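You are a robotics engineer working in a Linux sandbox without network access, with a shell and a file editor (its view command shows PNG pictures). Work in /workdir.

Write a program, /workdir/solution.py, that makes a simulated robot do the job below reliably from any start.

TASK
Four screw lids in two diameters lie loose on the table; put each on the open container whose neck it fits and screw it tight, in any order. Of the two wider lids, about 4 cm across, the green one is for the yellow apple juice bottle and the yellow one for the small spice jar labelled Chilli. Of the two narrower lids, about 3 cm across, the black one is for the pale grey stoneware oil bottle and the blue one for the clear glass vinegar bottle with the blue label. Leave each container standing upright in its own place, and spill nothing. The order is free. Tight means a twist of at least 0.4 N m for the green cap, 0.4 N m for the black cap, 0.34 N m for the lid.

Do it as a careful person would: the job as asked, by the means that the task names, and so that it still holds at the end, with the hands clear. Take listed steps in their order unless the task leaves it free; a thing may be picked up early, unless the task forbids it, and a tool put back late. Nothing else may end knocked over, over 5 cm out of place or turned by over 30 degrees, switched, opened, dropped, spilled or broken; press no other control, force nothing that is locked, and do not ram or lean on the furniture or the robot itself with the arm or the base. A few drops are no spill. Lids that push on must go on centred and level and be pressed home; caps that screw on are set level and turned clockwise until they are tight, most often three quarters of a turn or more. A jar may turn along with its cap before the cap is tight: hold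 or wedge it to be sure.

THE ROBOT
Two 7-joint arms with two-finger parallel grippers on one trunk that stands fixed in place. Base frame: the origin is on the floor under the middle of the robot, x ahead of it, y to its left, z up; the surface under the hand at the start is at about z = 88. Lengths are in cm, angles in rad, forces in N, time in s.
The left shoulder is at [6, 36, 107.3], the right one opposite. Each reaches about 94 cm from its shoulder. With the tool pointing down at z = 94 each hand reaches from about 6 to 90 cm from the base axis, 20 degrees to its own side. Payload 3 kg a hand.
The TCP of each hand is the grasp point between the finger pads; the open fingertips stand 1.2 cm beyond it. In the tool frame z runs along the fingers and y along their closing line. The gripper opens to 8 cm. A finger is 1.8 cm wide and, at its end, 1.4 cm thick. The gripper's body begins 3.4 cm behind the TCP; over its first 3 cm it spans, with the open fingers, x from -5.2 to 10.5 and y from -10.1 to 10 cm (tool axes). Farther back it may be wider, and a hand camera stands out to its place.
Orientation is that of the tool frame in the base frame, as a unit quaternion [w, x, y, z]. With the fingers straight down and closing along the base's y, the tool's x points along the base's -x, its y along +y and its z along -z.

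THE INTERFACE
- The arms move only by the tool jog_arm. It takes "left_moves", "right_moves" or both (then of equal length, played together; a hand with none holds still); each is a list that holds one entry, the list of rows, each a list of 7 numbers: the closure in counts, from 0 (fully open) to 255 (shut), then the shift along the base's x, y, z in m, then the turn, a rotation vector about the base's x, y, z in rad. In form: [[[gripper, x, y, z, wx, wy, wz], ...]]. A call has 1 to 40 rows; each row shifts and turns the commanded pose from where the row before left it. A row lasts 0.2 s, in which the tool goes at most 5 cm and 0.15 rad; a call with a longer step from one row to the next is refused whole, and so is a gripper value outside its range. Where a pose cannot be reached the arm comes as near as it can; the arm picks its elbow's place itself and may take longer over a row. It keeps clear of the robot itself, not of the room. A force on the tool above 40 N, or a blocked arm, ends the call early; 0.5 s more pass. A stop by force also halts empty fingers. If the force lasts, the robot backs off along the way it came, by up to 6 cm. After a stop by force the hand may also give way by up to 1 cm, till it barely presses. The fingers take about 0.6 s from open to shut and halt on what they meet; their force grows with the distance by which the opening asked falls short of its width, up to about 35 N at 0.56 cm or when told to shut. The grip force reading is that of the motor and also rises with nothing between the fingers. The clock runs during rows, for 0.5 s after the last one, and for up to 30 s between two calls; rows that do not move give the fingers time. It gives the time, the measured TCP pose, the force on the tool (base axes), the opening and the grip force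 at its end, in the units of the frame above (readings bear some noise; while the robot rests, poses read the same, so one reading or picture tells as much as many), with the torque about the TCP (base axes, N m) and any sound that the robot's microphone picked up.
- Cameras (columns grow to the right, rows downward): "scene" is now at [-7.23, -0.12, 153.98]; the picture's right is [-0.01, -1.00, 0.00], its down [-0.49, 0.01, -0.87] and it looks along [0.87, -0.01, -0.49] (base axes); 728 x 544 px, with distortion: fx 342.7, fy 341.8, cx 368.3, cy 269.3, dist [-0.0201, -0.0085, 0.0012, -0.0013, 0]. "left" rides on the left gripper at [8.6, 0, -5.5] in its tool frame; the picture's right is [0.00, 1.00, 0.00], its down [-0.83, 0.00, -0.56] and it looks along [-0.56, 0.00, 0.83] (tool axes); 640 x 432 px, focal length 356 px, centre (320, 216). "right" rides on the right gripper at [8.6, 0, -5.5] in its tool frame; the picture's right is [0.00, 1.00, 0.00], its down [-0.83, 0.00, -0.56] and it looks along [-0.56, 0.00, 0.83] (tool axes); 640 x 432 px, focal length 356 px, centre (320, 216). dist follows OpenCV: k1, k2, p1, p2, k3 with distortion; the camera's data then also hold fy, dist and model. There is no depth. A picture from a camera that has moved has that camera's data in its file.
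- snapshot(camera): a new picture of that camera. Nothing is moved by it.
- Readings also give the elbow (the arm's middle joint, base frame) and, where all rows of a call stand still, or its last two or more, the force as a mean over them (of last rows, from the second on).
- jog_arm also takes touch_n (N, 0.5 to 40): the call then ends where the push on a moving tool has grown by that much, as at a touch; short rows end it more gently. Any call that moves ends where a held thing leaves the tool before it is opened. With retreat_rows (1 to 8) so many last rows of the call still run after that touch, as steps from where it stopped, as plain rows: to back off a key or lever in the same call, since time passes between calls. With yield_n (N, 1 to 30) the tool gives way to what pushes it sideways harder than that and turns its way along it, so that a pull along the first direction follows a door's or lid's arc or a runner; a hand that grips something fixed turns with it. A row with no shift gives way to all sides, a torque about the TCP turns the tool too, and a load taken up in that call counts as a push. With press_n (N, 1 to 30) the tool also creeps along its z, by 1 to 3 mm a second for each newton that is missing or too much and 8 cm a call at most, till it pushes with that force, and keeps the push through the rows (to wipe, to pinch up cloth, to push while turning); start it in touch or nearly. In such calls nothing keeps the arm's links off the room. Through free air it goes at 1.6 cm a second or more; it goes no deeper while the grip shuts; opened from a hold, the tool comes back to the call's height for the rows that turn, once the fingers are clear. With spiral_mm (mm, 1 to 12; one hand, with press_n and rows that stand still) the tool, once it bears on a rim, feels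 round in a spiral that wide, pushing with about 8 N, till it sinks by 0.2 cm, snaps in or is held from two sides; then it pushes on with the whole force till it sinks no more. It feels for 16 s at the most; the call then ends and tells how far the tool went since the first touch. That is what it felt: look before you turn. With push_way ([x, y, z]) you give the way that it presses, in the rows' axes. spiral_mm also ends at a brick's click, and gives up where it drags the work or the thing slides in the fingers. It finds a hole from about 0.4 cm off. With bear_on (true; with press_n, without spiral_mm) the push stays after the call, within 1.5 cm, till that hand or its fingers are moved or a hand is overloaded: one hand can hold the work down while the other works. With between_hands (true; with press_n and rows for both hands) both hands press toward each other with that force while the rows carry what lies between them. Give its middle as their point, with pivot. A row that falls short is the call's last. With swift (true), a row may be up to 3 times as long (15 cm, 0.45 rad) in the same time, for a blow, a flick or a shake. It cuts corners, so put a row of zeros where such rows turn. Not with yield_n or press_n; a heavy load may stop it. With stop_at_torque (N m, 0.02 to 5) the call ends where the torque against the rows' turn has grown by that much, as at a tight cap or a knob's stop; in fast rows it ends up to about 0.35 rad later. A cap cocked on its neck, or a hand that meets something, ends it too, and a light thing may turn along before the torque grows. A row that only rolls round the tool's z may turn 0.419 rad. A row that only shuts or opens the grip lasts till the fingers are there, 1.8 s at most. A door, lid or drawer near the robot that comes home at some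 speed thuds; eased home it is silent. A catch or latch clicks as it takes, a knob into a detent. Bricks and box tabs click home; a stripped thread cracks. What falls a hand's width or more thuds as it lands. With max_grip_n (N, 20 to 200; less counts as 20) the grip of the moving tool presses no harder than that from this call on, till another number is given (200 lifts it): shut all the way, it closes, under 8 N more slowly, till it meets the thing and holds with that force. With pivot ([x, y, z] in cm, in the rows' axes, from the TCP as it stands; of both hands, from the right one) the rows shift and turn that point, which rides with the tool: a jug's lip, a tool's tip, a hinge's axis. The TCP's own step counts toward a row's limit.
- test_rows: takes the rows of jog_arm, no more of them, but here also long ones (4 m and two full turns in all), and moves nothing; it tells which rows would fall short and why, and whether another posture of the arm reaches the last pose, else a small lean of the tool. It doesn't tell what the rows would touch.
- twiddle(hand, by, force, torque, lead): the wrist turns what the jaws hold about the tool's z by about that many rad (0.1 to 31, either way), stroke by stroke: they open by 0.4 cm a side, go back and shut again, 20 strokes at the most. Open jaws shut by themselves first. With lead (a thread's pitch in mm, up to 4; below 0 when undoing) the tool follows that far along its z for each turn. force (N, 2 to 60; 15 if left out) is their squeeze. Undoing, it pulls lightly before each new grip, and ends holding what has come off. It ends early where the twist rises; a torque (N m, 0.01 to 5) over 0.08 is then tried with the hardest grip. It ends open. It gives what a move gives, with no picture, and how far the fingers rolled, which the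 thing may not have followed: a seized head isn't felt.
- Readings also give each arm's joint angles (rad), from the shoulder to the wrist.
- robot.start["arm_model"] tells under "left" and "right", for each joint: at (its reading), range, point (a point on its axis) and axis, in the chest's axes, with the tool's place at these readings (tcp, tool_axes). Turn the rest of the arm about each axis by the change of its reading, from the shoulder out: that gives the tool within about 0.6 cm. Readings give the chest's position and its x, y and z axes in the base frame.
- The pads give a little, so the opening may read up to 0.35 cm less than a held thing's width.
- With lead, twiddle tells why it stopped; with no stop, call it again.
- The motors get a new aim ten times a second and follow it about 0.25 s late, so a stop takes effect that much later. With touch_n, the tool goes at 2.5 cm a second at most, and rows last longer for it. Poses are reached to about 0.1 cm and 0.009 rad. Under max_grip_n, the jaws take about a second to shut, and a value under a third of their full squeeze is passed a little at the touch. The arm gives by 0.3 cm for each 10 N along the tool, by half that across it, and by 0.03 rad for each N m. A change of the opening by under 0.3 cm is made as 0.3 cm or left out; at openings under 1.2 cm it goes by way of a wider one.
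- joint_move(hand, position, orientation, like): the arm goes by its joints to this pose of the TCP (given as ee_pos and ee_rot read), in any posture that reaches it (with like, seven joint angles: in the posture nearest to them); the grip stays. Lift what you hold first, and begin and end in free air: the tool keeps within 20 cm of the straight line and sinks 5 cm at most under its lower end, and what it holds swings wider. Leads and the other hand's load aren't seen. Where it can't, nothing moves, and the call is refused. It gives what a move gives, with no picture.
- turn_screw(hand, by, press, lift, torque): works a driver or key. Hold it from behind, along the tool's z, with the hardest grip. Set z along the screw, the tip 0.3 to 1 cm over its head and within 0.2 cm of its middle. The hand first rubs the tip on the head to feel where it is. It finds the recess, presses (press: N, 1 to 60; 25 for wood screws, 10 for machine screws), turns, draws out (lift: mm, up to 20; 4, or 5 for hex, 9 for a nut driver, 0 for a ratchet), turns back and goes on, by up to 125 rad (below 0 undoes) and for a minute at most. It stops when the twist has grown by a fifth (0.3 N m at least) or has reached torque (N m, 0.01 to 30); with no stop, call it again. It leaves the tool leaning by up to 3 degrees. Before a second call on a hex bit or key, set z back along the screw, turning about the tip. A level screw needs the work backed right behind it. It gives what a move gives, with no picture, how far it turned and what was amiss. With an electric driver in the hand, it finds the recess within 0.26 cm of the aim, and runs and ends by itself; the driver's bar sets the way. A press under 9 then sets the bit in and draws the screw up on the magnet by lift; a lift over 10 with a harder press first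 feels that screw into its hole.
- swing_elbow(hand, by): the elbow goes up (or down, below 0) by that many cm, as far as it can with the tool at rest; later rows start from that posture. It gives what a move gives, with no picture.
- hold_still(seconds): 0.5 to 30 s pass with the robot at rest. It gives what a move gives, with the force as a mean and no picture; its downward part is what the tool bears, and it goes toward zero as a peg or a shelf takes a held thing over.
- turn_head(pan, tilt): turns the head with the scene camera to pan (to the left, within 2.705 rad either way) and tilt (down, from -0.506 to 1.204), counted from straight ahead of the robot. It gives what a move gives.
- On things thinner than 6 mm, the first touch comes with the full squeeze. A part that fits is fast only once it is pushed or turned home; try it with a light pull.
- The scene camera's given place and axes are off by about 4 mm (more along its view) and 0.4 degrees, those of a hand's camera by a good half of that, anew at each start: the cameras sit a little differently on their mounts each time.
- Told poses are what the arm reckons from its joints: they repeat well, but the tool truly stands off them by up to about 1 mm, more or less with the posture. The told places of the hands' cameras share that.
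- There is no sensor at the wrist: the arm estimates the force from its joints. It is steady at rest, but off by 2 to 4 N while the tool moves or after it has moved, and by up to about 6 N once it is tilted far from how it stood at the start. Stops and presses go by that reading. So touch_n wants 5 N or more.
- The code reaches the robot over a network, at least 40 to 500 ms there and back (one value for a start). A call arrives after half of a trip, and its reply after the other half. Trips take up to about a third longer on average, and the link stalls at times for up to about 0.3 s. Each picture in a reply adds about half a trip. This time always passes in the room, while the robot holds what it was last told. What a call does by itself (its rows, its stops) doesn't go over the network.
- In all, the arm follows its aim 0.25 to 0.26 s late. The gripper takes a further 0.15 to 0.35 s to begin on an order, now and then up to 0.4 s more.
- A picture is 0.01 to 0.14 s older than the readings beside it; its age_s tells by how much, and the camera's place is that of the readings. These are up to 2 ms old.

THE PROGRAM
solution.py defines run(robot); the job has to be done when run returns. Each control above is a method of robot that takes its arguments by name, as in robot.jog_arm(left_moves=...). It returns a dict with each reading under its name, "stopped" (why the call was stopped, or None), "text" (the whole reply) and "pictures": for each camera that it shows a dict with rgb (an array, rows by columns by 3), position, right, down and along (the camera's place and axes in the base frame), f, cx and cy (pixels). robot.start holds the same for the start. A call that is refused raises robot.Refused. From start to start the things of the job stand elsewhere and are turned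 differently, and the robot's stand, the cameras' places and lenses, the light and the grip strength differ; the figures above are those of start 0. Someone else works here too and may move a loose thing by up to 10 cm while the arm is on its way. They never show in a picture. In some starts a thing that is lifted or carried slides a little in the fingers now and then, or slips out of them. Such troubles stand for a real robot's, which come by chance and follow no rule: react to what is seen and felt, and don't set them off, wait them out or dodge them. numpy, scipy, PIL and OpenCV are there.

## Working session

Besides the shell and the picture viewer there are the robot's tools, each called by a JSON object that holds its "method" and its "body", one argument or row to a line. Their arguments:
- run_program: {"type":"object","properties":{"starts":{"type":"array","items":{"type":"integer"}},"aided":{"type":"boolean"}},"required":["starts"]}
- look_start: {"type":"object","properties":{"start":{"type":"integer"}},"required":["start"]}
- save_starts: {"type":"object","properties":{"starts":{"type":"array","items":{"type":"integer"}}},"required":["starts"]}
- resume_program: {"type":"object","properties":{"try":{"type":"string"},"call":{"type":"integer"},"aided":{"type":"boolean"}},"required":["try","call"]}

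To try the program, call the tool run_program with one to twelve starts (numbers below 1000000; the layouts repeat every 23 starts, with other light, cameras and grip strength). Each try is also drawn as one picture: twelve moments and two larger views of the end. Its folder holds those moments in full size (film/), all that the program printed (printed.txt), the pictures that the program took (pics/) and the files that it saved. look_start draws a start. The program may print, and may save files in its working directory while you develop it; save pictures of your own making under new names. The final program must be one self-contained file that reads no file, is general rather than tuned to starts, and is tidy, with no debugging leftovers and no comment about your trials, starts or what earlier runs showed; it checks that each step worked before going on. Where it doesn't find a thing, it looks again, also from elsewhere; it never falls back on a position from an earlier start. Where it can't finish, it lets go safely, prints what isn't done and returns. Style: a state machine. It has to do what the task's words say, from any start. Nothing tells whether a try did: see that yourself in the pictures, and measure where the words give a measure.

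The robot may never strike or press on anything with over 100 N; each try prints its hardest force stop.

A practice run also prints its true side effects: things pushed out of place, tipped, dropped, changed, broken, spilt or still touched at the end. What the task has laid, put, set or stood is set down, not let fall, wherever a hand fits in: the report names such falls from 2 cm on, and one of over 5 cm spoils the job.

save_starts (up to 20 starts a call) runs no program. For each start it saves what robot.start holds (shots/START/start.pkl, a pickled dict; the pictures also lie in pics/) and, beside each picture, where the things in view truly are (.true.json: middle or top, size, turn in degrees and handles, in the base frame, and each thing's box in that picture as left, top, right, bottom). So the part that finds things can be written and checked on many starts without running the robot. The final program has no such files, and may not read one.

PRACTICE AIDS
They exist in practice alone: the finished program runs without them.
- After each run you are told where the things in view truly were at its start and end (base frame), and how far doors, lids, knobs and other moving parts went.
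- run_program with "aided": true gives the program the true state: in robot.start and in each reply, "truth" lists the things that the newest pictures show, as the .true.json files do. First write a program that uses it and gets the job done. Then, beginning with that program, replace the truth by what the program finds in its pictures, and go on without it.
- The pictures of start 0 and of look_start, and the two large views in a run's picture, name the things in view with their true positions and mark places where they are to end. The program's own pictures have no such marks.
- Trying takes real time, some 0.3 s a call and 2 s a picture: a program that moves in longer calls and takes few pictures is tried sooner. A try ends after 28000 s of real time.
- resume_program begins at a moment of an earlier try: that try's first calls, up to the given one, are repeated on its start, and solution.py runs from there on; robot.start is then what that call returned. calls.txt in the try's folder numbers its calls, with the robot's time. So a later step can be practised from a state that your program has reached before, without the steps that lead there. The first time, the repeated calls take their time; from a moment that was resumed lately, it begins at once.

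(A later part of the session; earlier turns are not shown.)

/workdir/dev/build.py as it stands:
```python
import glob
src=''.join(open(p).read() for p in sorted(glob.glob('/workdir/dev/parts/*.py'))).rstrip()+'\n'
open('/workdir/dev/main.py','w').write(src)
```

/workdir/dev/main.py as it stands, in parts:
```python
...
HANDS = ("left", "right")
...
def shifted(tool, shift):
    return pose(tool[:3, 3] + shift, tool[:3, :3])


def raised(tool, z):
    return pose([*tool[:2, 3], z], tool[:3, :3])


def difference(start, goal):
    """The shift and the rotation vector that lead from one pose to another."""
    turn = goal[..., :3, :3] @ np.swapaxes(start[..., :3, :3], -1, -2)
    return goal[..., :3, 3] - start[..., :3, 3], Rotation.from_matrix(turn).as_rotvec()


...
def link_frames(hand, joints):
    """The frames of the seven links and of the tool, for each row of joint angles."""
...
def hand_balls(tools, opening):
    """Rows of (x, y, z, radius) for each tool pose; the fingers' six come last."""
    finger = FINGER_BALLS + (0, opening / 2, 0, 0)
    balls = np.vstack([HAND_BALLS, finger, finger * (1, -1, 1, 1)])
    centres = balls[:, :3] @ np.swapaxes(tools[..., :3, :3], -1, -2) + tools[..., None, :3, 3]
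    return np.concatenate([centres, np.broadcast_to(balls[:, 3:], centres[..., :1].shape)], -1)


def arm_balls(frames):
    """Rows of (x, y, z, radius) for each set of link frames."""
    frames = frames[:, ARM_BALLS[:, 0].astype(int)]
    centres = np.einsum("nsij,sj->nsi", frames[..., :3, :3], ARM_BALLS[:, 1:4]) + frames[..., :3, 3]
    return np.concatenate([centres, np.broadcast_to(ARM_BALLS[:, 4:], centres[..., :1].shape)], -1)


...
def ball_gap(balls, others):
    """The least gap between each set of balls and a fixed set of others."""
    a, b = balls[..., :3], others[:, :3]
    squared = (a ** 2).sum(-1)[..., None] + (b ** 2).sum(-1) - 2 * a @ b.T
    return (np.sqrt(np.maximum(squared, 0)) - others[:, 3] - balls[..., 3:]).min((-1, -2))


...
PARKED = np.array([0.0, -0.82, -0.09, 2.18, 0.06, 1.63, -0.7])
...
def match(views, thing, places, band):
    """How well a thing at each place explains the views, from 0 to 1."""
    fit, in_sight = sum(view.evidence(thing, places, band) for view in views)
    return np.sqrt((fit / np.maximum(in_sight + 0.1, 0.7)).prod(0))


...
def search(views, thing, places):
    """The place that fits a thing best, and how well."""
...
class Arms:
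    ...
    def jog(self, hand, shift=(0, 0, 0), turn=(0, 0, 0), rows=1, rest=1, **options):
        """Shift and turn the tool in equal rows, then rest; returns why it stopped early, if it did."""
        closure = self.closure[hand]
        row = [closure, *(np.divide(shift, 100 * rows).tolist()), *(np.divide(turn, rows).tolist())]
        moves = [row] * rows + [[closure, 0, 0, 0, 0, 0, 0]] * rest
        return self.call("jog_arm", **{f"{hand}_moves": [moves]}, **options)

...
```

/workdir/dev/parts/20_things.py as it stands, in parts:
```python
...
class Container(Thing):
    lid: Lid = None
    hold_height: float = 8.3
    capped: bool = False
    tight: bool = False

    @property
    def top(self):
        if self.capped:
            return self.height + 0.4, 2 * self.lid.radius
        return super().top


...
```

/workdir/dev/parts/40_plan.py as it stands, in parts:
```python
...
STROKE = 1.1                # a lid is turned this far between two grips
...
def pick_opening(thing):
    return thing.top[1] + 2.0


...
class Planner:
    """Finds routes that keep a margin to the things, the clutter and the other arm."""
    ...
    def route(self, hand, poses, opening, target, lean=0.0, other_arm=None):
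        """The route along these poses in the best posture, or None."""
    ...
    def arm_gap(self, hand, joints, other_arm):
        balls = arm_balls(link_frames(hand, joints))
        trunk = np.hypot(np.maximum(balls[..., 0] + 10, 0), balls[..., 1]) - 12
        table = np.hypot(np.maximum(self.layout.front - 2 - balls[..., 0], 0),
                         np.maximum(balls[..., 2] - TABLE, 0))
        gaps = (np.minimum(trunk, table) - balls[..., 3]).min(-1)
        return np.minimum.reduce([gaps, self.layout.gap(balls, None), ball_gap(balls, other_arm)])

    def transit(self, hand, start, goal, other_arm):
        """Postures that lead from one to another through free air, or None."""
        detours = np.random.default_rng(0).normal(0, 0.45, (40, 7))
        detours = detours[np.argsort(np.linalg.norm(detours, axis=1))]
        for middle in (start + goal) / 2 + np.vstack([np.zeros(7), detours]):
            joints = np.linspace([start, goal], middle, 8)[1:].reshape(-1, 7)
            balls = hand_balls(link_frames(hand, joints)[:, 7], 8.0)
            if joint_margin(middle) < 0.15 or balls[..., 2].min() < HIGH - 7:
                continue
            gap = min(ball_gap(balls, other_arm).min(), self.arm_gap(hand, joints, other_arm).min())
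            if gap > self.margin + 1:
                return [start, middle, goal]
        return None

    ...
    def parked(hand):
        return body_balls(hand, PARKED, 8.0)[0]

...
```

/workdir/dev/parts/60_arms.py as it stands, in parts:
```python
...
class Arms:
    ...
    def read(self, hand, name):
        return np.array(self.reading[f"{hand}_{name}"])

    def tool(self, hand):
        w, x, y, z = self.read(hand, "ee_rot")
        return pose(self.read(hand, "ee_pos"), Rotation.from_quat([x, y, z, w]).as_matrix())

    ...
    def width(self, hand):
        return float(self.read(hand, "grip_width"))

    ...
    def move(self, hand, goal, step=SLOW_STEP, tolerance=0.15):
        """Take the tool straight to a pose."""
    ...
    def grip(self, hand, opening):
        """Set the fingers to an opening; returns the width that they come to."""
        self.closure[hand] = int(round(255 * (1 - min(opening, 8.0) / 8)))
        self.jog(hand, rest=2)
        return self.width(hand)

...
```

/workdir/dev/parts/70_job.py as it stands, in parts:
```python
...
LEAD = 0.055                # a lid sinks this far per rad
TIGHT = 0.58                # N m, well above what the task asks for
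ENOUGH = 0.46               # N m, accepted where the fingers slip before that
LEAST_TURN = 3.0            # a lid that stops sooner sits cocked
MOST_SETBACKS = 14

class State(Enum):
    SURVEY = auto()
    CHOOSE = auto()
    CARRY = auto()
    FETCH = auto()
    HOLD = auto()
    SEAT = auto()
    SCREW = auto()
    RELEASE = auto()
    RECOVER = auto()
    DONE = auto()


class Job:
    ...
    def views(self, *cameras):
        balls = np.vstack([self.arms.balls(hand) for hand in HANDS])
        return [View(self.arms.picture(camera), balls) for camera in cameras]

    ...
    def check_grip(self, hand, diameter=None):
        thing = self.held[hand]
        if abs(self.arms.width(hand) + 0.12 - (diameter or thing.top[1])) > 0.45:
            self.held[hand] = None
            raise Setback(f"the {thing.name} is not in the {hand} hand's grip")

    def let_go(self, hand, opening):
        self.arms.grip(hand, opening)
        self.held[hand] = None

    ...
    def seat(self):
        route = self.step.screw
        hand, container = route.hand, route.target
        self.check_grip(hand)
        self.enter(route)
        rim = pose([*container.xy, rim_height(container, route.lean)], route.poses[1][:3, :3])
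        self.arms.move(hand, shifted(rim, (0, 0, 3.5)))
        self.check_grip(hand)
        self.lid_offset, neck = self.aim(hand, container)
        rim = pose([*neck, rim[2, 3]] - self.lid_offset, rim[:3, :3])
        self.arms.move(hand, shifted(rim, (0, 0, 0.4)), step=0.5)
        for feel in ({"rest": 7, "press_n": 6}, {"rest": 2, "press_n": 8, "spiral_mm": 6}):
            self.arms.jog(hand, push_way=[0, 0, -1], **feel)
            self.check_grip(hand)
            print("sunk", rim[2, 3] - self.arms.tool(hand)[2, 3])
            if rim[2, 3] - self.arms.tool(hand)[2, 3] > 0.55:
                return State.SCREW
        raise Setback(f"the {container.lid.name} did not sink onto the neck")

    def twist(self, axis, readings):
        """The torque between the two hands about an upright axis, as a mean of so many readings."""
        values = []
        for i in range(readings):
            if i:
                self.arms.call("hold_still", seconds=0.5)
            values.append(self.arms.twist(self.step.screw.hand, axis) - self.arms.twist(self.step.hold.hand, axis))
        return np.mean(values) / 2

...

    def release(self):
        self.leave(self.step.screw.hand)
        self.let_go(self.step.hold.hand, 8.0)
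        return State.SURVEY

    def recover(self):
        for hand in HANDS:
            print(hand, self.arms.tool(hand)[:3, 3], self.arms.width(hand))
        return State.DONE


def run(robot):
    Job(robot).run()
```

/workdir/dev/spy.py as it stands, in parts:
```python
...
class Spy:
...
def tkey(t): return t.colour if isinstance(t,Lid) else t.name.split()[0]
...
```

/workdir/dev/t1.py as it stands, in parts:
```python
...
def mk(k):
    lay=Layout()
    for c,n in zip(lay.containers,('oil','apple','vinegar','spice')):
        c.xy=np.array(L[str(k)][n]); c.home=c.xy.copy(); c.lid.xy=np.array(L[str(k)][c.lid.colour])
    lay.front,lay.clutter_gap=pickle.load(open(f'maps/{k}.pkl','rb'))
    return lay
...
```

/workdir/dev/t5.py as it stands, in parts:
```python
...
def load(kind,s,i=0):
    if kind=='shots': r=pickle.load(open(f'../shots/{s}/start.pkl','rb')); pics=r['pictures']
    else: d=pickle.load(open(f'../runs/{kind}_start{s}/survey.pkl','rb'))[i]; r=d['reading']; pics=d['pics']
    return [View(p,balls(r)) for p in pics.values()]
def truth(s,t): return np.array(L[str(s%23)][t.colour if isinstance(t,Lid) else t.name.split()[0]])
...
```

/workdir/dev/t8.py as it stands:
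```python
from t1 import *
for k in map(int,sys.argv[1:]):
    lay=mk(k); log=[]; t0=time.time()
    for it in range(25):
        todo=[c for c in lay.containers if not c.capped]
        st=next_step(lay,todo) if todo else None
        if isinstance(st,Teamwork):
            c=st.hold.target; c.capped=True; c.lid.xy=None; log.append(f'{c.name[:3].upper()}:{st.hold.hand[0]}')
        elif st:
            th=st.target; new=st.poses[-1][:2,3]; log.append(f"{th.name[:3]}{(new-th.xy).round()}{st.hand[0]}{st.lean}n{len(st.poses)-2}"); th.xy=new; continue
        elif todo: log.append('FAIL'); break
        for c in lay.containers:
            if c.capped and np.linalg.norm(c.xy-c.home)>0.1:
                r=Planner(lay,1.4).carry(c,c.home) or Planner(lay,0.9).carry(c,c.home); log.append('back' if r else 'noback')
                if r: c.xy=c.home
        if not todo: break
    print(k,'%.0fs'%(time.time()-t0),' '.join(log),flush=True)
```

```bash
cd /workdir/dev; export OMP_NUM_THREADS=1 OPENBLAS_NUM_THREADS=1; cat > t9.py <<'E'
from t1 import *
P=Planner(mk(8),1.4); oa=P.parked('left')
a=np.array([0.4,-0.1,0.2,1.7,-1.0,1.2,-0.9]); b=2*a-PARKED; print(b)
J=np.linspace(a,b,9); F=link_frames('right',J)
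print(np.c_[F[:,7,:3,3],ball_gap(hand_balls(F[:,7],8.),oa),ball_gap(arm_balls(F),oa)]); print(F[-1,7])
E
python3 t9.py; cat ../runs/012_start8/printed.txt | tail -8; grep -n "hold joint" ../runs/012_start*/log.txt | cut -c1-220
```

```text
[ 0.8   0.62  0.49  1.22 -2.06  0.77 -1.1 ]
[[ 62.18 -13.33 137.68  29.48  32.88]
 [ 63.36  -6.77 137.52  24.97  29.57]
 [ 63.66   0.14 136.99  20.84  26.08]
 [ 63.05   7.2  136.07  16.28  21.33]
 [ 61.53  14.2  134.77  11.36  16.5 ]
 [ 59.15  20.97 133.12   7.09  11.93]
 [ 56.    27.35 131.12   3.16   7.92]
 [ 52.17  33.2  128.8    0.81   5.07]
 [ 47.81  38.45 126.19   0.7    4.35]]
[[  0.09   0.49   0.87  47.81]
 [ -0.15  -0.85   0.5   38.45]
 [  0.98  -0.18  -0.01 126.19]
 [  0.     0.     0.     1.  ]]
1.10:0.07 2.21:0.07 3.31:0.01 4.36:0.09s 4.42:0.40 4.49:0.50 4.55:0.56 4.61:0.73 
locate green lid left [ 0.2  -0.03]
HOLD: joint_move was refused: it found no way there; nothing moved
left [ 36.14  38.22 131.91] 3.85
right [ 61.26 -11.66 136.1 ] 8.01
Not done: the green lid is not tight on the apple juice bottle.
Not done: the blue lid is not tight on the vinegar bottle.
Not done: the yellow lid is not tight on the spice jar.
../runs/012_start4/log.txt:32:21 t42 hold joint l   -> [46.62, 39.48, 133.4] F[-1.4, 0.2, -0.5] T-0.16 w8.01/0.0   Q[-0.1, -0.8, 0.2, 2.4, -0.9, 1.1, -0.7]
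../runs/012_start4/log.txt:33:22 t44 hold joint l   -> [51.09, 20.56, 121.97] F[-1.9, -1.4, -2.7] T0.19 w8.01/0.1   Q[-0.2, -0.7, 0.6, 2.6, -1.9, 0.6, -0.8]
../runs/012_start4/log.txt:114:95 t186 hold joint r   -> [62.39, -18.68, 135.78] F[2.6, -1.8, 2.0] T0.12 w7.94/0.1   Q[0.5, -0.2, -0.0, 1.8, -1.0, 1.2, -0.9]
../runs/012_start4/log.txt:115:96 t188 hold joint r   -> [47.77, 35.48, 121.94] F[2.7, -3.0, 3.1] T0.42 w7.94/0.0   Q[1.1, 0.5, 0.1, 1.4, -2.0, 0.7, -1.1]
../runs/012_start4/log.txt:219:192 t356 hold joint l   -> [37.27, -8.12, 114.9] F[1.4, 2.6, 0.5] T0.07 w8.01/0.1   Q[-0.0, -0.1, 0.8, 2.0, 0.4, 1.3, 0.8]
../runs/012_start4/log.txt:220:193 t358 hold joint l   -> [55.4, -20.86, 122.05] F[2.1, 2.3, 0.2] T-0.12 w8.01/0.0   Q[-0.2, 0.7, 1.3, 1.7, 1.3, 0.6, 1.1]
../runs/012_start4/log.txt:321:283 t520 hold joint l   -> [41.32, 17.27, 133.1] F[0.3, 2.5, -0.6] T-0.03 w8.01/0.0   Q[0.5, -0.8, -0.3, 2.4, 1.0, 1.1, 0.1]
../runs/012_start4/log.txt:322:284 t522 hold joint l   -> [42.32, 8.65, 121.97] F[1.7, 1.4, -1.9] T-0.14 w8.01/0.1   Q[1.0, -0.8, -0.5, 2.7, 1.9, 0.6, 0.8]
../runs/012_start8/log.txt:32:21 t40 hold joint l   -> [48.82, 38.7, 130.4] F[0.2, 0.3, -0.8] T0.1 w8.01/0.1   Q[0.1, -0.6, 0.1, 2.3, -1.0, 1.2, -0.8]
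../runs/012_start8/log.txt:33:22 t42 hold joint l   -> [53.55, 14.86, 121.97] F[0.0, 2.8, 0.3] T0.1 w8.01/0.1   Q[0.2, -0.5, 0.4, 2.5, -2.0, 0.8, -0.8]
../runs/012_start8/log.txt:127:96 t199 hold joint r   -> [61.26, -11.66, 136.1] F[2.0, 1.1, 2.1] T-0.2 w8.01/0.0   Q[0.4, -0.1, 0.2, 1.7, -1.0, 1.2, -0.9]
```

View /workdir/runs/012_start8/film/11_199s.png

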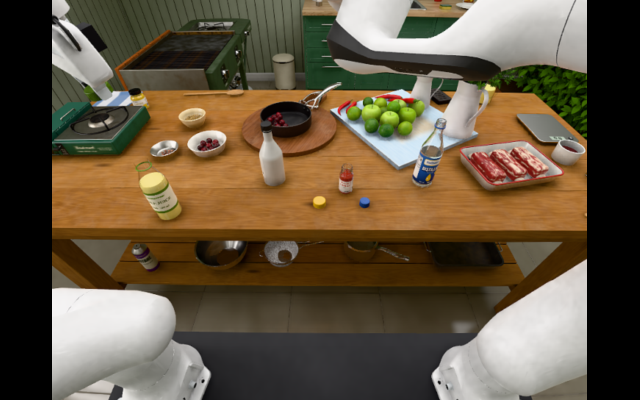

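```bash
cd /workdir; python3 -c "
import cv2,numpy as np
ims=[cv2.imread(f'runs/012_start4/p{n:03d}.png') for n in (31,105,202,293)]
cv2.imwrite('out/seat4.png',np.vstack([np.hstack(ims[:2]),np.hstack(ims[2:])]))
import pickle
for s in pickle.load(open('runs/012_start4/shots.pkl','rb')): print(s['n'],s['tag'],s['cam'],end='; ')
"
```

```text
6 survey scene; 7 survey left; 8 survey right; 13 fetch:black right; 24 hold:oil left; 31 seat:oil right; 80 survey scene; 81 survey left; 82 survey right; 87 fetch:green left; 98 hold:apple right; 105 seat:apple left; 177 survey scene; 178 survey left; 179 survey right; 184 fetch:blue right; 195 hold:vinegar left; 202 seat:vinegar right; 268 survey scene; 269 survey left; 270 survey right; 275 fetch:yellow right; 286 hold:spice left; 293 seat:spice right; 346 survey scene; 347 survey left; 348 survey right; 
```

View /workdir/out/seat4.png

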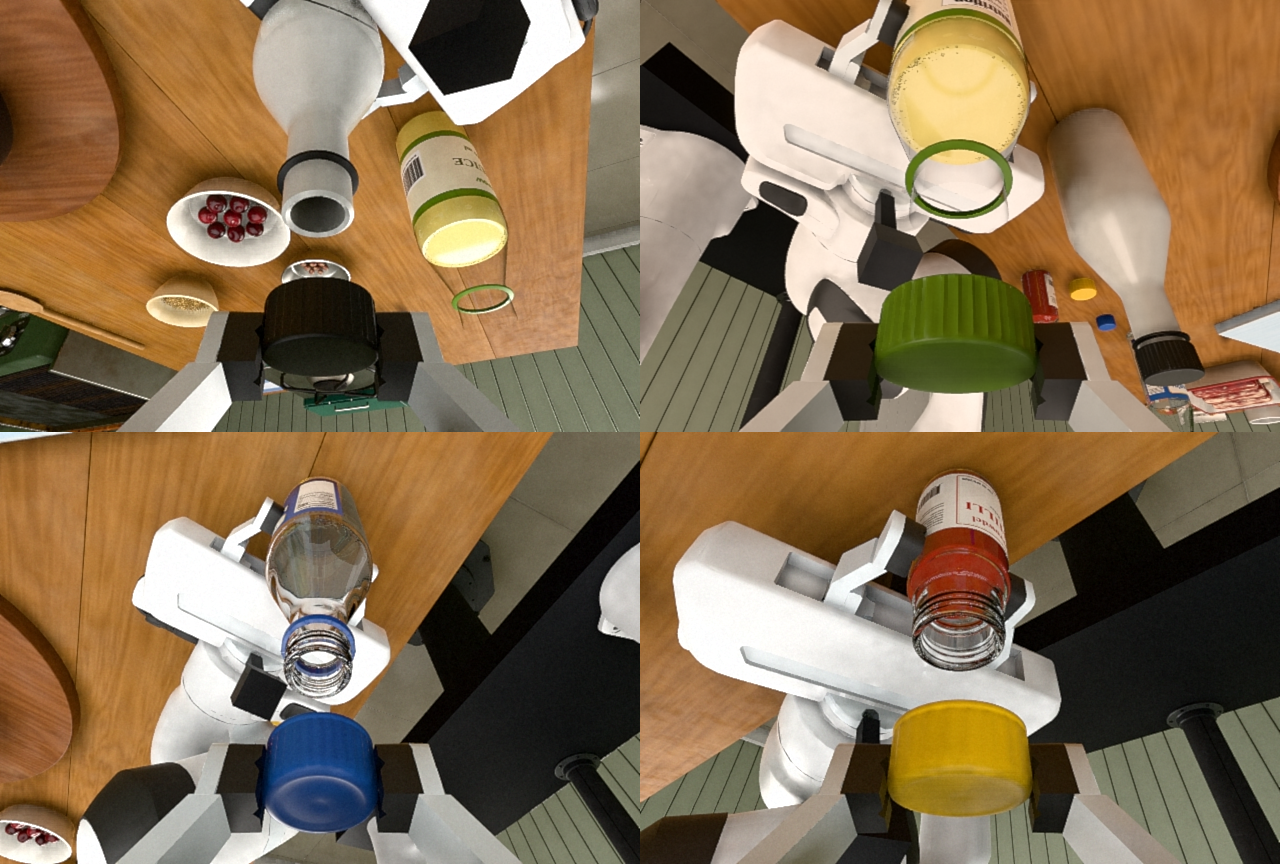

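```bash
cd /workdir/dev; export OMP_NUM_THREADS=1 OPENBLAS_NUM_THREADS=1; python3 - <<'E'
import json,pickle
L=json.load(open('layouts.json'))
for k in range(23):
    v=L[str(k)]; f=pickle.load(open(f'maps/{k}.pkl','rb'))[0]
    print(k,'front',f,'row',v['green'][0],' '.join(f"{c[:3]}({v[c][0]:.0f},{v[c][1]:.0f})/{v[l][1]:.0f}" for c,l in(('oil','black'),('apple','green'),('vinegar','blue'),('spice','yellow'))))
E
```

```text
0 front 45.0 row 55.0 oil(65,5)/5 app(52,33)/20 vin(66,-32)/-23 spi(61,-22)/-9
1 front 41.0 row 50.0 oil(60,6)/10 app(54,34)/25 vin(53,-35)/-18 spi(49,-12)/-4
2 front 40.0 row 50.0 oil(62,3)/5 app(61,17)/20 vin(60,-41)/-23 spi(57,-16)/-9
3 front 41.0 row 50.0 oil(57,13)/10 app(62,28)/25 vin(57,-32)/-18 spi(56,-17)/-4
4 front 40.0 row 50.0 oil(59,23)/10 app(54,39)/25 vin(55,-28)/-18 spi(45,2)/-4
5 front 41.0 row 50.0 oil(57,16)/10 app(61,26)/25 vin(53,-36)/-18 spi(56,9)/-4
6 front 40.0 row 50.0 oil(61,-8)/5 app(45,31)/20 vin(59,-27)/-23 spi(51,-1)/-9
7 front 36.0 row 45.0 oil(59,10)/10 app(50,17)/25 vin(47,-27)/-18 spi(52,-2)/-4
8 front 41.0 row 50.0 oil(61,16)/15 app(46,46)/30 vin(61,-33)/-13 spi(56,-7)/1
9 front 35.0 row 45.0 oil(54,28)/10 app(40,18)/25 vin(49,-35)/-18 spi(52,16)/-4
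10 front 41.0 row 50.0 oil(59,17)/5 app(50,38)/20 vin(60,-27)/-23 spi(52,-15)/-9
11 front 36.0 row 45.0 oil(56,17)/15 app(44,40)/30 vin(52,-4)/-13 spi(52,-22)/1
12 front 40.0 row 50.0 oil(62,22)/5 app(58,38)/20 vin(58,-39)/-23 spi(60,-11)/-9
13 front 36.0 row 45.0 oil(56,16)/10 app(47,41)/25 vin(40,-30)/-18 spi(52,-3)/-4
14 front 46.0 row 55.0 oil(55,12)/5 app(60,33)/20 vin(63,-22)/-23 spi(56,-1)/-9
15 front 46.0 row 55.0 oil(62,6)/10 app(65,34)/25 vin(62,-36)/-18 spi(64,-14)/-4
16 front 40.0 row 50.0 oil(56,23)/15 app(46,44)/30 vin(55,-33)/-13 spi(45,16)/1
17 front 41.0 row 50.0 oil(57,17)/10 app(60,37)/25 vin(58,-26)/-18 spi(57,1)/-4
18 front 41.0 row 50.0 oil(60,8)/10 app(58,24)/25 vin(58,-18)/-18 spi(47,-12)/-4
19 front 41.0 row 50.0 oil(59,21)/10 app(54,44)/25 vin(54,-38)/-18 spi(57,1)/-4
20 front 36.0 row 45.0 oil(56,14)/5 app(58,36)/20 vin(41,-35)/-23 spi(50,-3)/-9
21 front 40.0 row 50.0 oil(60,26)/5 app(44,32)/20 vin(60,-17)/-23 spi(59,-8)/-9
22 front 41.0 row 50.0 oil(59,20)/15 app(49,40)/30 vin(55,-30)/-13 spi(60,-22)/1
```

```bash
cd /workdir; python3 - <<'E'
import re
for f in ('runs/012_start4/log.txt','runs/012_start8/log.txt'):
  out=[]
  for l in open(f):
    m=re.match(r'(\d+) t\d+ (seat\S*|screw|release) (\w+) ([lr]) (.*?)-> .*? T(\S+) w(\S+)/\S+ \| .*? T(\S+)',l)
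    if m:
        d=m[5]; tag='h' if m[3]=='hold_' else ('O' if float(m[7])>4.5 else 'g')+(('T'+re.search(r'w(\S+)',d)[1]) if 'w-' in d and 'w-0.00' not in d else '')
        out.append(f"{tag}:{float(m[6])*100:.0f}/{float(m[8])*100:.0f}"+('S' if 'torque against' in l or 'twist' in l or 'grown' in l else ''))
    elif out and 'survey' in l: print(' '.join(out)); print(); out=[]
E
```

```text
g:1/51 g:16/25 g:9/27 g:10/24 g:17/17 h:17/9 h:6/17 h:-2/21 gT-1.10:24/7 O:19/8 O:18/5 O:3/5 g:11/12 gT-1.10:4/22 O:12/21 O:17/26 g:20/21 gT-1.10:10/23 O:0/21 O:12/18 g:13/18 gT-1.10:38/-19 h:38/-18 h:38/-16 h:37/-16 O:11/-3 O:4/-8 g:17/2 gT-0.07:28/-20 gT-0.07:36/-38 h:34/-36 h:30/-32 h:26/-29 gT-0.07:54/-51 h:52/-50 h:46/-45 h:42/-41 gT-0.07:76/-56 h:70/-49 h:66/-45 h:61/-42 O:11/-11 O:-10/-17 O:0/-28 O:8/8 O:3/15

g:-11/47 g:2/55 g:14/56 g:6/54 g:5/36 h:7/36 h:8/35 h:7/33 gT-1.10:16/31 O:14/33 O:3/42 g:7/44 gT-1.10:11/30 O:5/33 O:2/34 g:1/44 gT-1.10:17/48 O:11/58 O:5/63 g:-2/58 gT-1.10:-10/62 O:12/50 O:4/50 g:4/48 gT-0.07:45/7 h:39/16 h:38/16 h:37/16 gT-0.07:46/-3 h:47/-4 h:48/-3 h:47/-4 gT-0.07:55/-7 h:57/-5 h:56/-5 h:57/-5 gT-0.07:64/-20 h:63/-16 h:62/-17 h:62/-16 gT-0.07:83/-18 h:79/-15 h:72/-8 h:70/-5 gT-0.07:67/-8 h:64/-4 h:62/-1 h:56/3 gT-0.07:74/-8 h:70/-4 h:65/-1 h:63/4 gT-0.07:81/-2 h:73/5 h:66/7 h:57/15 gT-0.07:84/-13 h:81/-8 h:73/-3 h:68/3 gT-0.07:84/-34 h:82/-30 h:80/-29 h:78/-24 O:7/56 O:0/49 O:-12/52 O:-3/54 O:17/47

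g:15/-8 g:3/-14 g:10/-13 g:14/-13 g:19/-14 h:22/-16 h:22/-18 h:21/-18 gT-1.10:7/-4 O:19/3 O:4/12 g:-3/17 gT-1.10:11/-11 O:-2/-2 O:14/-6 g:15/-1 gT-1.10:-3/0 O:9/9 O:-5/9 g:-3/-2 gT-1.10:8/-3 O:6/-2 O:8/-5 g:-4/1 gT-0.07:17/-29 gT-0.07:25/-32 gT-0.07:35/-32 gT-0.07:37/-35 gT-0.83:3/-1 gT-0.07:63/-77 h:59/-74 h:54/-71 h:47/-64 gT-0.07:69/-78 h:64/-72 h:59/-69 h:56/-63 gT-0.07:59/-86 h:56/-84 h:54/-82 h:50/-78 gT-0.07:62/-76 h:52/-69 h:50/-64 h:43/-60 gT-0.07:79/-60 h:78/-58 h:75/-54 h:70/-52 gT-0.07:60/-59 h:54/-54 h:50/-52 h:46/-47 gT-0.07:73/-99 h:70/-96 h:63/-91 h:54/-82 O:7/5 O:19/7 O:20/4 O:12/3 O:20/-8

g:7/-1 g:2/-8 g:2/-10 g:3/-11 g:7/3 h:7/2 h:7/0 h:7/2 gT-1.10:17/0 O:10/2 O:12/-5 g:8/-6 gT-1.10:-7/-6 O:-2/-11 O:-2/-13 g:-8/-11 gT-1.10:18/-6 O:-2/-4 O:4/-3 g:-7/11 gT-1.10:-6/7 gT-0.07:25/-41 h:25/-41 h:25/-39 h:25/-40 O:1/-8 O:11/-8 g:14/-7 gT-0.07:32/-38 h:31/-36 h:31/-36 h:31/-35 gT-0.07:60/-37 h:59/-39 h:58/-38 h:58/-38 gT-0.07:43/-50 h:41/-51 h:42/-48 h:42/-49 gT-0.07:66/-59 h:66/-57 h:66/-58 h:66/-56 O:6/17 O:-2/18 O:-4/17 O:2/-1 O:13/0

g:-2/-16 g:-8/-14 g:7/-17 g:-3/-6 g:2/-5 g:-15/23 h:-9/18 h:-6/11 h:-3/11 gT-1.10:-3/8 O:-10/8 O:17/0 O:2/-3 g:5/2 gT-1.10:-3/8 O:-10/9 O:-8/12 g:-4/11 gT-1.10:-13/10 O:-7/13 O:-5/2 g:-5/-7 gT-1.10:-3/5 O:3/6 O:-5/14 g:-6/13 gT-0.07:27/-25 h:25/-23 h:27/-25 h:29/-27 gT-0.07:41/-37 h:39/-31 h:38/-31 h:37/-31 gT-0.07:49/-47 h:41/-41 h:40/-41 h:38/-39 gT-0.07:67/-61 h:61/-58 h:61/-55 h:57/-54 O:8/-7 O:1/-12 O:1/-14 O:-17/-9 O:7/-1
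```

```bash
cd /workdir/dev; export OMP_NUM_THREADS=1 OPENBLAS_NUM_THREADS=1; python3 - <<'E'
import re
p='parts/70_job.py'; s=open(p).read()
a=s.index("    def twist(self, axis, readings):"); b=s.index("    def release(self):")
s=s[:a]+'''    def twist(self):
        """The torque between the two hands about the lid's axis."""
        screwing, holding = (self.arms.twist(route.hand, self.axis) for route in (self.step.screw, self.step.hold))
        return (screwing - holding) / 2

    def regrip(self):
        """Take the lid anew at the start of a stroke; returns the twist that is read with no load."""
        hand, container = self.step.screw.hand, self.step.screw.target
        slack = []
        self.arms.grip(hand, pick_opening(container.lid))
        slack.append(self.twist())
        self.arms.move(hand, shifted(self.seated, (0, 0, -min(LEAD * container.turned, 0.25))))
        slack.append(self.twist())
        self.arms.grip(hand, 0)
        self.check_grip(hand)
        return np.mean(slack)

    def turn(self, angle, lead=LEAD, **options):
        """Turn the lid clockwise; returns whether that was stopped."""
        hand, container = self.step.screw.hand, self.step.screw.target
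        before = self.arms.tool(hand)
        stopped = self.arms.jog(hand, (0, 0, -lead * angle), (0, 0, -angle), int(abs(angle) / 0.07) + 1,
                                pivot=[*(self.axis - before[:2, 3]).tolist(), 0], **options)
        container.turned -= difference(before, self.arms.tool(hand))[1][2]
        return stopped

    def screw(self):
        container = self.step.screw.target
        container.capped = True
        if self.turn(STROKE, stop_at_torque=0.35) or container.turned > MOST_TURN:
            return State.TIGHTEN
        self.regrip()
        return State.SCREW

    def tighten(self):
        hand, container = self.step.screw.hand, self.step.screw.target
        slack, twists = self.regrip(), [0, 0]
        while len(twists) < 14 and min(twists[-2:]) < TIGHT:
            self.turn(0.08, lead=0)
            twists.append(self.twist() - slack)
        print(f"{container.name[:3]} {container.turned:.2f}", *np.rint(100 * np.array(twists[2:])).astype(int))
        twist = np.mean(twists[-2:])
        if twist < ENOUGH and container.turned < MOST_TURN:
            self.regrip()
            return State.SCREW
        container.tight = twist > ENOUGH and container.turned > LEAST_TURN
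        self.let_go(hand, pick_opening(container.lid))
        self.arms.move(hand, raised(self.seated, self.arms.tool(hand)[2, 3]), tolerance=0.4)
        return State.RELEASE

'''+s[b:]
s=s.replace('''            print("sunk", rim[2, 3] - self.arms.tool(hand)[2, 3])
            if rim[2, 3] - self.arms.tool(hand)[2, 3] > 0.55:
''','''            print(f"sunk {rim[2, 3] - self.arms.tool(hand)[2, 3]:.2f}", end=" ")
            if rim[2, 3] - self.arms.tool(hand)[2, 3] > 0.55:
                self.seated = shifted(self.arms.tool(hand), self.lid_offset)
                self.axis = self.seated[:2, 3]
''')
s=s.replace("    SCREW = auto()\n","    SCREW = auto()\n    TIGHTEN = auto()\n")
s=s.replace("TIGHT = 0.58 ","TIGHT = 0.52 ").replace("MOST_SETBACKS = 14","MOST_TURN = 8.0\nMOST_SETBACKS = 4")
a=s.index("    def recover(self):"); b=s.index("def run(robot)")
s=s[:a]+'''    def recover(self):
        for hand in HANDS:
            if isinstance(self.held[hand], Lid):
                return State.DONE
        for hand in HANDS:
            self.let_go(hand, self.arms.width(hand) + 2)
        return State.SURVEY


'''+s[b:]
open(p,'w').write(s)
p='parts/20_things.py'; s=open(p).read()
s=s.replace("    capped: bool = False\n","    capped: bool = False\n    turned: float = 0.0\n"); open(p,'w').write(s)
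p='parts/40_plan.py'; s=open(p).read()
s=s.replace('''            gap = min(ball_gap(balls, other_arm).min(), self.arm_gap(hand, joints, other_arm).min())
            if gap > self.margin + 1:''','''            gap = min(ball_gap(balls, other_arm).min() - 4, self.arm_gap(hand, joints, other_arm).min())
            if gap > self.margin + 1:''')
open(p,'w').write(s)
E
python3 build.py
cat > ../solution.py <<'E'
import sys; sys.path.insert(0,'/workdir/dev')
from spy import *
@tagged
class Aided(Job):
    def true(self,t): return np.array(self.arms.robot.truth[tkey(t)]['centre'])
    def locate(self,hand,thing):
        self.arms.robot.tag+=':'+tkey(thing)
        xy=super().locate(hand,thing); e=xy-self.true(thing)[:2]
        if np.linalg.norm(e)>0.7: print('locate',thing.name,hand,e)
        if isinstance(thing,Container): thing.xy=self.true(thing)[:2]
        return thing.xy
    def aim(self,hand,c):
        self.arms.robot.tag+=':'+tkey(c); self.views(hand)
        off=self.true(c.lid)-self.arms.tool(hand)[:3,3]; t=self.arms.robot.truth[tkey(c.lid)]['tilt']
        if t>1 or np.linalg.norm(off[:2])>0.4: print('offset',off,t)
        off[2]=0
        return off,self.true(c)[:2]
def run(robot): Aided(Spy(robot)).run()
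E
(python3 t8.py 0 1 2 3 4 5 6 7 8 9 10 11 > /tmp/a.txt &  python3 t8.py 12 13 14 15 16 17 18 19 20 21 22 > /tmp/b.txt; wait); cat /tmp/a.txt /tmp/b.txt
```

```text
0 8s OIL:l APP:r vin[-16.   3.]r0.0n2 spi[4. 2.]r0.0n2 vin[ 0. -6.]r0.0n2 VIN:l back spi[-3.  3.]r0.0n2 SPI:l back
1 5s OIL:l APP:r SPI:r spi[1. 4.]r0.0n2 VIN:l back
2 5s OIL:l APP:l SPI:r vin[-13.   9.]r0.0n2 VIN:l back
3 9s VIN:l SPI:r bla[-3.  0.]l0.52n2 OIL:l app[  6. -15.]l0.0n2 APP:r back
4 2s OIL:r APP:r VIN:l SPI:l
5 10s VIN:l oil[ 8. -3.]l0.0n2 APP:r OIL:r back spi[-0. -8.]l0.26n2 SPI:l back
6 8s APP:l VIN:l oil[1. 6.]r0.0n2 OIL:l back spi[-4. -1.]r0.0n2 SPI:r back
7 3s APP:l VIN:r oil[ 0. 12.]l0.0n2 OIL:l back spi[ 1. -6.]r0.0n2 SPI:r back
8 2s OIL:l APP:r VIN:l SPI:r
9 10s VIN:l oil[ 2. -3.]l0.0n2 OIL:l back app[ 1. -8.]l0.0n2 APP:r back spi[ 4. -6.]l0.0n2 SPI:r back
10 4s OIL:l APP:r SPI:r vin[-1.  7.]r0.0n2 VIN:r back
11 1s OIL:l APP:r VIN:r SPI:r
12 3s OIL:r APP:r VIN:l SPI:r
13 2s OIL:l APP:r VIN:r SPI:r
14 20s VIN:l spi[ 6. -4.]r0.0n2 SPI:l back spi[ 3. -4.]r0.0n2 oil[10.  1.]l0.0n2 OIL:l back back oil[-2. -5.]l0.0n2 APP:r back
15 4s APP:r VIN:l SPI:r OIL:l
16 16s VIN:l spi[-1.  9.]l0.0n2 OIL:r app[ 10. -31.]l0.0n3 APP:r back spi[  0. -12.]l0.0n2 SPI:r back
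17 3s OIL:l APP:r SPI:l VIN:l
18 23s OIL:l APP:r spi[9. 4.]r0.0n3 blu[-3. -2.]r0.52n2 VIN:r FAIL
19 2s OIL:l APP:r VIN:l SPI:l
20 5s OIL:l VIN:l SPI:r app[-5. -8.]l0.0n2 APP:r back
21 5s OIL:r APP:r VIN:r spi[-3.  6.]r0.26n2 SPI:r back
22 4s OIL:l APP:r VIN:l spi[2. 5.]r0.0n2 SPI:l back
```

{"method": "run_program", "body": {
  "starts": [8,1,3,7,11,13],
  "aided": true
}}

```text
start 8: the program ran to its end; ended at 578 s after 280 calls; force stops 0; side effects: none; picture: runs/013_start8/film.png
truly, at the start (base frame, cm): apple juice bottle middle [46.2, 46.2, 97.9], turned -85.0 degrees; stoneware oil bottle middle [61.2, 16.1, 98.6], turned 159.0 degrees; condiment bottle middle [60.8, -33.4, 99.6], turned -83.0 degrees; spice jar middle [56.3, -7.4, 93.0], turned -105.0 degrees; lid middle [50.0, -13.0, 88.9], turned -90.0 degrees; green cap middle [50.0, 30.0, 88.8], turned -90.0 degrees; lid middle [50.0, 1.0, 88.9], turned -90.0 degrees; black cap middle [50.0, 15.0, 88.8], turned -90.0 degrees; red cherry middle [76.2, 41.7, 89.6], turned -149.0 degrees; red cherry middle [75.5, 44.3, 89.6], turned 160.0 degrees
truly, at the end (base frame, cm): apple juice bottle middle [46.2, 46.2, 97.9], turned -86.0 degrees; stoneware oil bottle middle [61.2, 16.5, 98.6], turned 157.0 degrees; condiment bottle middle [60.8, -33.4, 99.6], turned -83.0 degrees; spice jar middle [56.2, -7.4, 93.0], turned -110.0 degrees; green cap middle [46.2, 46.2, 107.4], turned -43.0 degrees; lid middle [60.8, -33.4, 110.7], turned 178.0 degrees; black cap middle [61.2, 16.5, 108.9], turned 61.0 degrees
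sunk 0.41 sunk 0.87 oil 4.61 45 67 66
locate apple juice bottle right [0.1  0.93]
sunk 0.90 app 1.35 -1 3 2 3 22 20 10 2 4 11 13 17
app 4.70 63 65
sunk 0.04 sunk 1.18 vin 4.73 -3 -5 -7 -1 -2 -10 1 2 7 16 26 22
vin 4.92 84 89
locate spice jar right [ 1.27 -0.03]
sunk 1.21 spi 4.86 39 47 43 85 101

start 1: the program ran to its end; ended at 593 s after 240 calls; force stops 0; side effects: none; picture: runs/013_start1/film.png
truly, at the start (base frame, cm): apple juice bottle middle [54.5, 34.2, 97.9], turned 88.0 degrees; stoneware oil bottle middle [60.2, 5.6, 98.6], turned 96.0 degrees; condiment bottle middle [53.0, -34.8, 99.6], turned 36.0 degrees; spice jar middle [49.1, -12.2, 93.0], turned 35.0 degrees
truly, at the end (base frame, cm): apple juice bottle middle [54.9, 33.8, 97.9], turned 84.0 degrees; stoneware oil bottle middle [60.3, 5.5, 98.6], turned 96.0 degrees; condiment bottle middle [53.0, -34.8, 99.6], turned 36.0 degrees; spice jar middle [49.1, -12.2, 93.0], turned 36.0 degrees; lid middle [49.1, -12.2, 97.5], turned -43.0 degrees; lid middle [50.0, -18.0, 88.9], turned -90.0 degrees; black cap middle [60.3, 5.5, 108.9], turned -156.0 degrees; green cap middle [54.9, 33.8, 107.4], turned -140.0 degrees; lime middle [85.0, -29.5, 92.4], turned -87.0 degrees; lime middle [88.3, -24.2, 92.5], turned -92.0 degrees; lime middle [86.4, -37.1, 92.5], turned -90.0 degrees; green apple middle [91.1, -31.5, 93.5], turned -90.0 degrees
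sunk 0.43 sunk 0.92 oil 4.62 53 61
sunk 0.89 app 4.70 47 56 63
locate spice jar right [ 0.83 -0.07]
sunk 1.22 spi 4.66 32 42 54 56
FETCH: the blue lid is no longer where it was
FETCH: the blue lid is no longer where it was
FETCH: the blue lid is no longer where it was
FETCH: the blue lid is no longer where it was
Not done: the blue lid is not tight on the vinegar bottle.

start 3: the program ran to its end; ended at 635 s after 257 calls; force stops 0; side effects: juice bottle was pushed out of place; juice bottle/cap is still touched; picture: runs/013_start3/film.png
truly, at the start (base frame, cm): apple juice bottle middle [61.5, 28.4, 97.9], turned -21.0 degrees; stoneware oil bottle middle [56.8, 13.3, 98.6], turned -84.0 degrees; condiment bottle middle [56.7, -31.8, 99.6], turned 168.0 degrees; spice jar middle [56.1, -16.6, 93.0], turned 38.0 degrees
truly, at the end (base frame, cm): apple juice bottle middle [53.1, 4.0, 97.9], turned -22.0 degrees; stoneware oil bottle middle [56.8, 13.3, 98.6], turned -84.0 degrees; condiment bottle middle [56.7, -31.8, 99.6], turned 168.0 degrees; spice jar middle [56.1, -16.6, 93.0], turned 35.0 degrees; green cap middle [36.2, -38.2, 130.9], turned -138.0 degrees; black cap middle [56.8, 13.3, 108.8], turned 169.0 degrees; lid middle [56.1, -16.6, 97.5], turned -81.0 degrees; lid middle [56.7, -31.8, 110.7], turned -133.0 degrees; pitted cherry middle [89.2, 10.2, 91.6], turned -40.0 degrees
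sunk 1.16 vin 5.61 42 44 49 51 44 48 49 36 37 65 62
sunk 1.10 spi 4.65 46 53 58
sunk 0.99 oil 4.89 25 38 45 54 51 61 53
HOLD: the apple juice bottle is no longer where it was
Not done: the green lid is not tight on the apple juice bottle.

start 7: the program ran to its end; ended at 48 s after 21 calls; force stops 0; side effects: juice bottle/cap is still touched; picture: runs/013_start7/film.png
truly, at the start (base frame, cm): apple juice bottle middle [50.2, 17.3, 97.9], turned -87.0 degrees; stoneware oil bottle middle [59.0, 10.0, 98.6], turned -90.0 degrees; condiment bottle middle [46.6, -26.6, 99.6], turned -3.0 degrees; spice jar middle [52.1, -1.7, 93.0], turned 123.0 degrees; green cap middle [45.0, 25.0, 88.8], turned -90.0 degrees; black cap middle [45.0, 10.0, 88.8], turned -90.0 degrees; lid middle [45.0, -18.0, 88.9], turned -90.0 degrees; lid middle [45.0, -4.0, 88.9], turned -90.0 degrees
truly, at the end (base frame, cm): apple juice bottle middle [50.2, 17.3, 97.9], turned -87.0 degrees; stoneware oil bottle middle [59.0, 10.0, 98.6], turned -90.0 degrees; condiment bottle middle [46.6, -26.6, 99.6], turned -3.0 degrees; spice jar middle [52.1, -1.7, 93.0], turned 123.0 degrees; green cap middle [36.3, -38.1, 131.0], turned -36.0 degrees
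HOLD: joint_move was refused: it found no way there; nothing moved
Not done: the black lid is not tight on the oil bottle.
Not done: the green lid is not tight on the apple juice bottle.
Not done: the blue lid is not tight on the vinegar bottle.
Not done: the yellow lid is not tight on the spice jar.

start 11: the program ran to its end; ended at 188 s after 83 calls; force stops 0; side effects: juice bottle/cap is still touched; picture: runs/013_start11/film.png
truly, at the start (base frame, cm): apple juice bottle middle [44.3, 39.6, 97.9], turned 101.0 degrees; stoneware oil bottle middle [55.8, 17.3, 98.6], turned 137.0 degrees; condiment bottle middle [52.4, -3.6, 99.6], turned 10.0 degrees; spice jar middle [51.6, -22.1, 93.0], turned -49.0 degrees; lid middle [45.0, -13.0, 88.9], turned -90.0 degrees; lid middle [45.0, 1.0, 88.9], turned -90.0 degrees
truly, at the end (base frame, cm): apple juice bottle middle [44.3, 39.6, 97.9], turned 101.0 degrees; stoneware oil bottle middle [55.7, 17.4, 98.6], turned 137.0 degrees; condiment bottle middle [52.4, -3.6, 99.6], turned 10.0 degrees; green cap middle [36.3, 38.1, 131.1], turned -169.0 degrees; black cap middle [55.7, 17.4, 108.9], turned 74.0 degrees; red cherry middle [71.1, 41.7, 89.6], turned -149.0 degrees; red cherry middle [70.5, 44.3, 89.6], turned 160.0 degrees; red cherry middle [73.4, 40.4, 89.6], turned -90.0 degrees; lid middle [45.0, 1.0, 88.9], turned -90.0 degrees; red cherry middle [73.5, 43.4, 89.6], turned -100.0 degrees; red cherry middle [72.3, 46.3, 89.6], turned 110.0 degrees; white cherry bowl middle [73.5, 43.5, 90.1], turned -90.0 degrees; red cherry middle [75.8, 41.6, 89.6], turned -41.0 degrees; red cherry middle [74.9, 46.0, 89.6], turned 55.0 degrees; red cherry middle [76.8,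 44.3, 89.6], turned 11.0 degrees; steel stone dish middle [70.5, 59.0, 89.5], turned -90.0 degrees
sunk 0.87 oil 4.60 45 55 63
HOLD: the apple juice bottle is no longer where it was
Not done: the green lid is not tight on the apple juice bottle.
Not done: the blue lid is not tight on the vinegar bottle.
Not done: the yellow lid is not tight on the spice jar.

start 13: the program ran to its end; ended at 474 s after 215 calls; force stops 0; side effects: spice chilli is still touched; spice chilli/cap is still touched; picture: runs/013_start13/film.png
truly, at the start (base frame, cm): apple juice bottle middle [46.7, 41.2, 97.9], turned 175.0 degrees; stoneware oil bottle middle [56.2, 15.7, 98.6], turned 21.0 degrees; condiment bottle middle [40.2, -30.2, 99.6], turned -14.0 degrees; spice jar middle [51.6, -2.6, 93.0], turned 117.0 degrees; lid middle [45.0, -18.0, 88.9], turned -90.0 degrees; lid middle [45.0, -4.0, 88.9], turned -90.0 degrees; green cap middle [45.0, 25.0, 88.8], turned -90.0 degrees; lime middle [80.0, -29.5, 92.4], turned -87.0 degrees; lime middle [83.3, -24.2, 92.5], turned -92.0 degrees
truly, at the end (base frame, cm): apple juice bottle middle [46.8, 41.2, 97.9], turned 177.0 degrees; stoneware oil bottle middle [56.2, 15.7, 98.6], turned 21.0 degrees; condiment bottle middle [39.5, -29.9, 99.6], turned -12.0 degrees; spice jar middle [51.6, -2.7, 93.0], turned 117.0 degrees; lid middle [40.2, 42.2, 133.3], turned -121.0 degrees; black cap middle [56.2, 15.7, 108.9], turned 179.0 degrees; green cap middle [46.8, 41.2, 107.4], turned -80.0 degrees; lid middle [39.5, -29.9, 110.7], turned -86.0 degrees; pitted cherry middle [84.2, 10.2, 91.6], turned -40.0 degrees; pitted cherry middle [85.7, 14.4, 91.6], turned -142.0 degrees; pitted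 cherry middle [86.8, 11.9, 91.7], turned -120.0 degrees; lime middle [83.3, -24.2, 92.5], turned -92.0 degrees; black pan middle [93.4, 2.5, 95.4], turned -52.0 degrees; lime middle [80.0, -29.5, 92.4], turned -87.0 degrees; pitted cherry middle [86.2, 17.0, 91.6], turned -104.0 degrees; round wooden board middle [94.5, 6.3, 89.0], turned -23.0 degrees
sunk 1.00 oil 4.69 49 57 63
sunk 0.43 sunk 0.94 app 4.65 37 48 65 70
locate vinegar bottle right [0.27 1.1 ]
sunk 0.92 vin 5.91 62 72
SEAT: joint_move was refused: it found no way there; nothing moved
Not done: the yellow lid is not tight on the spice jar.
```

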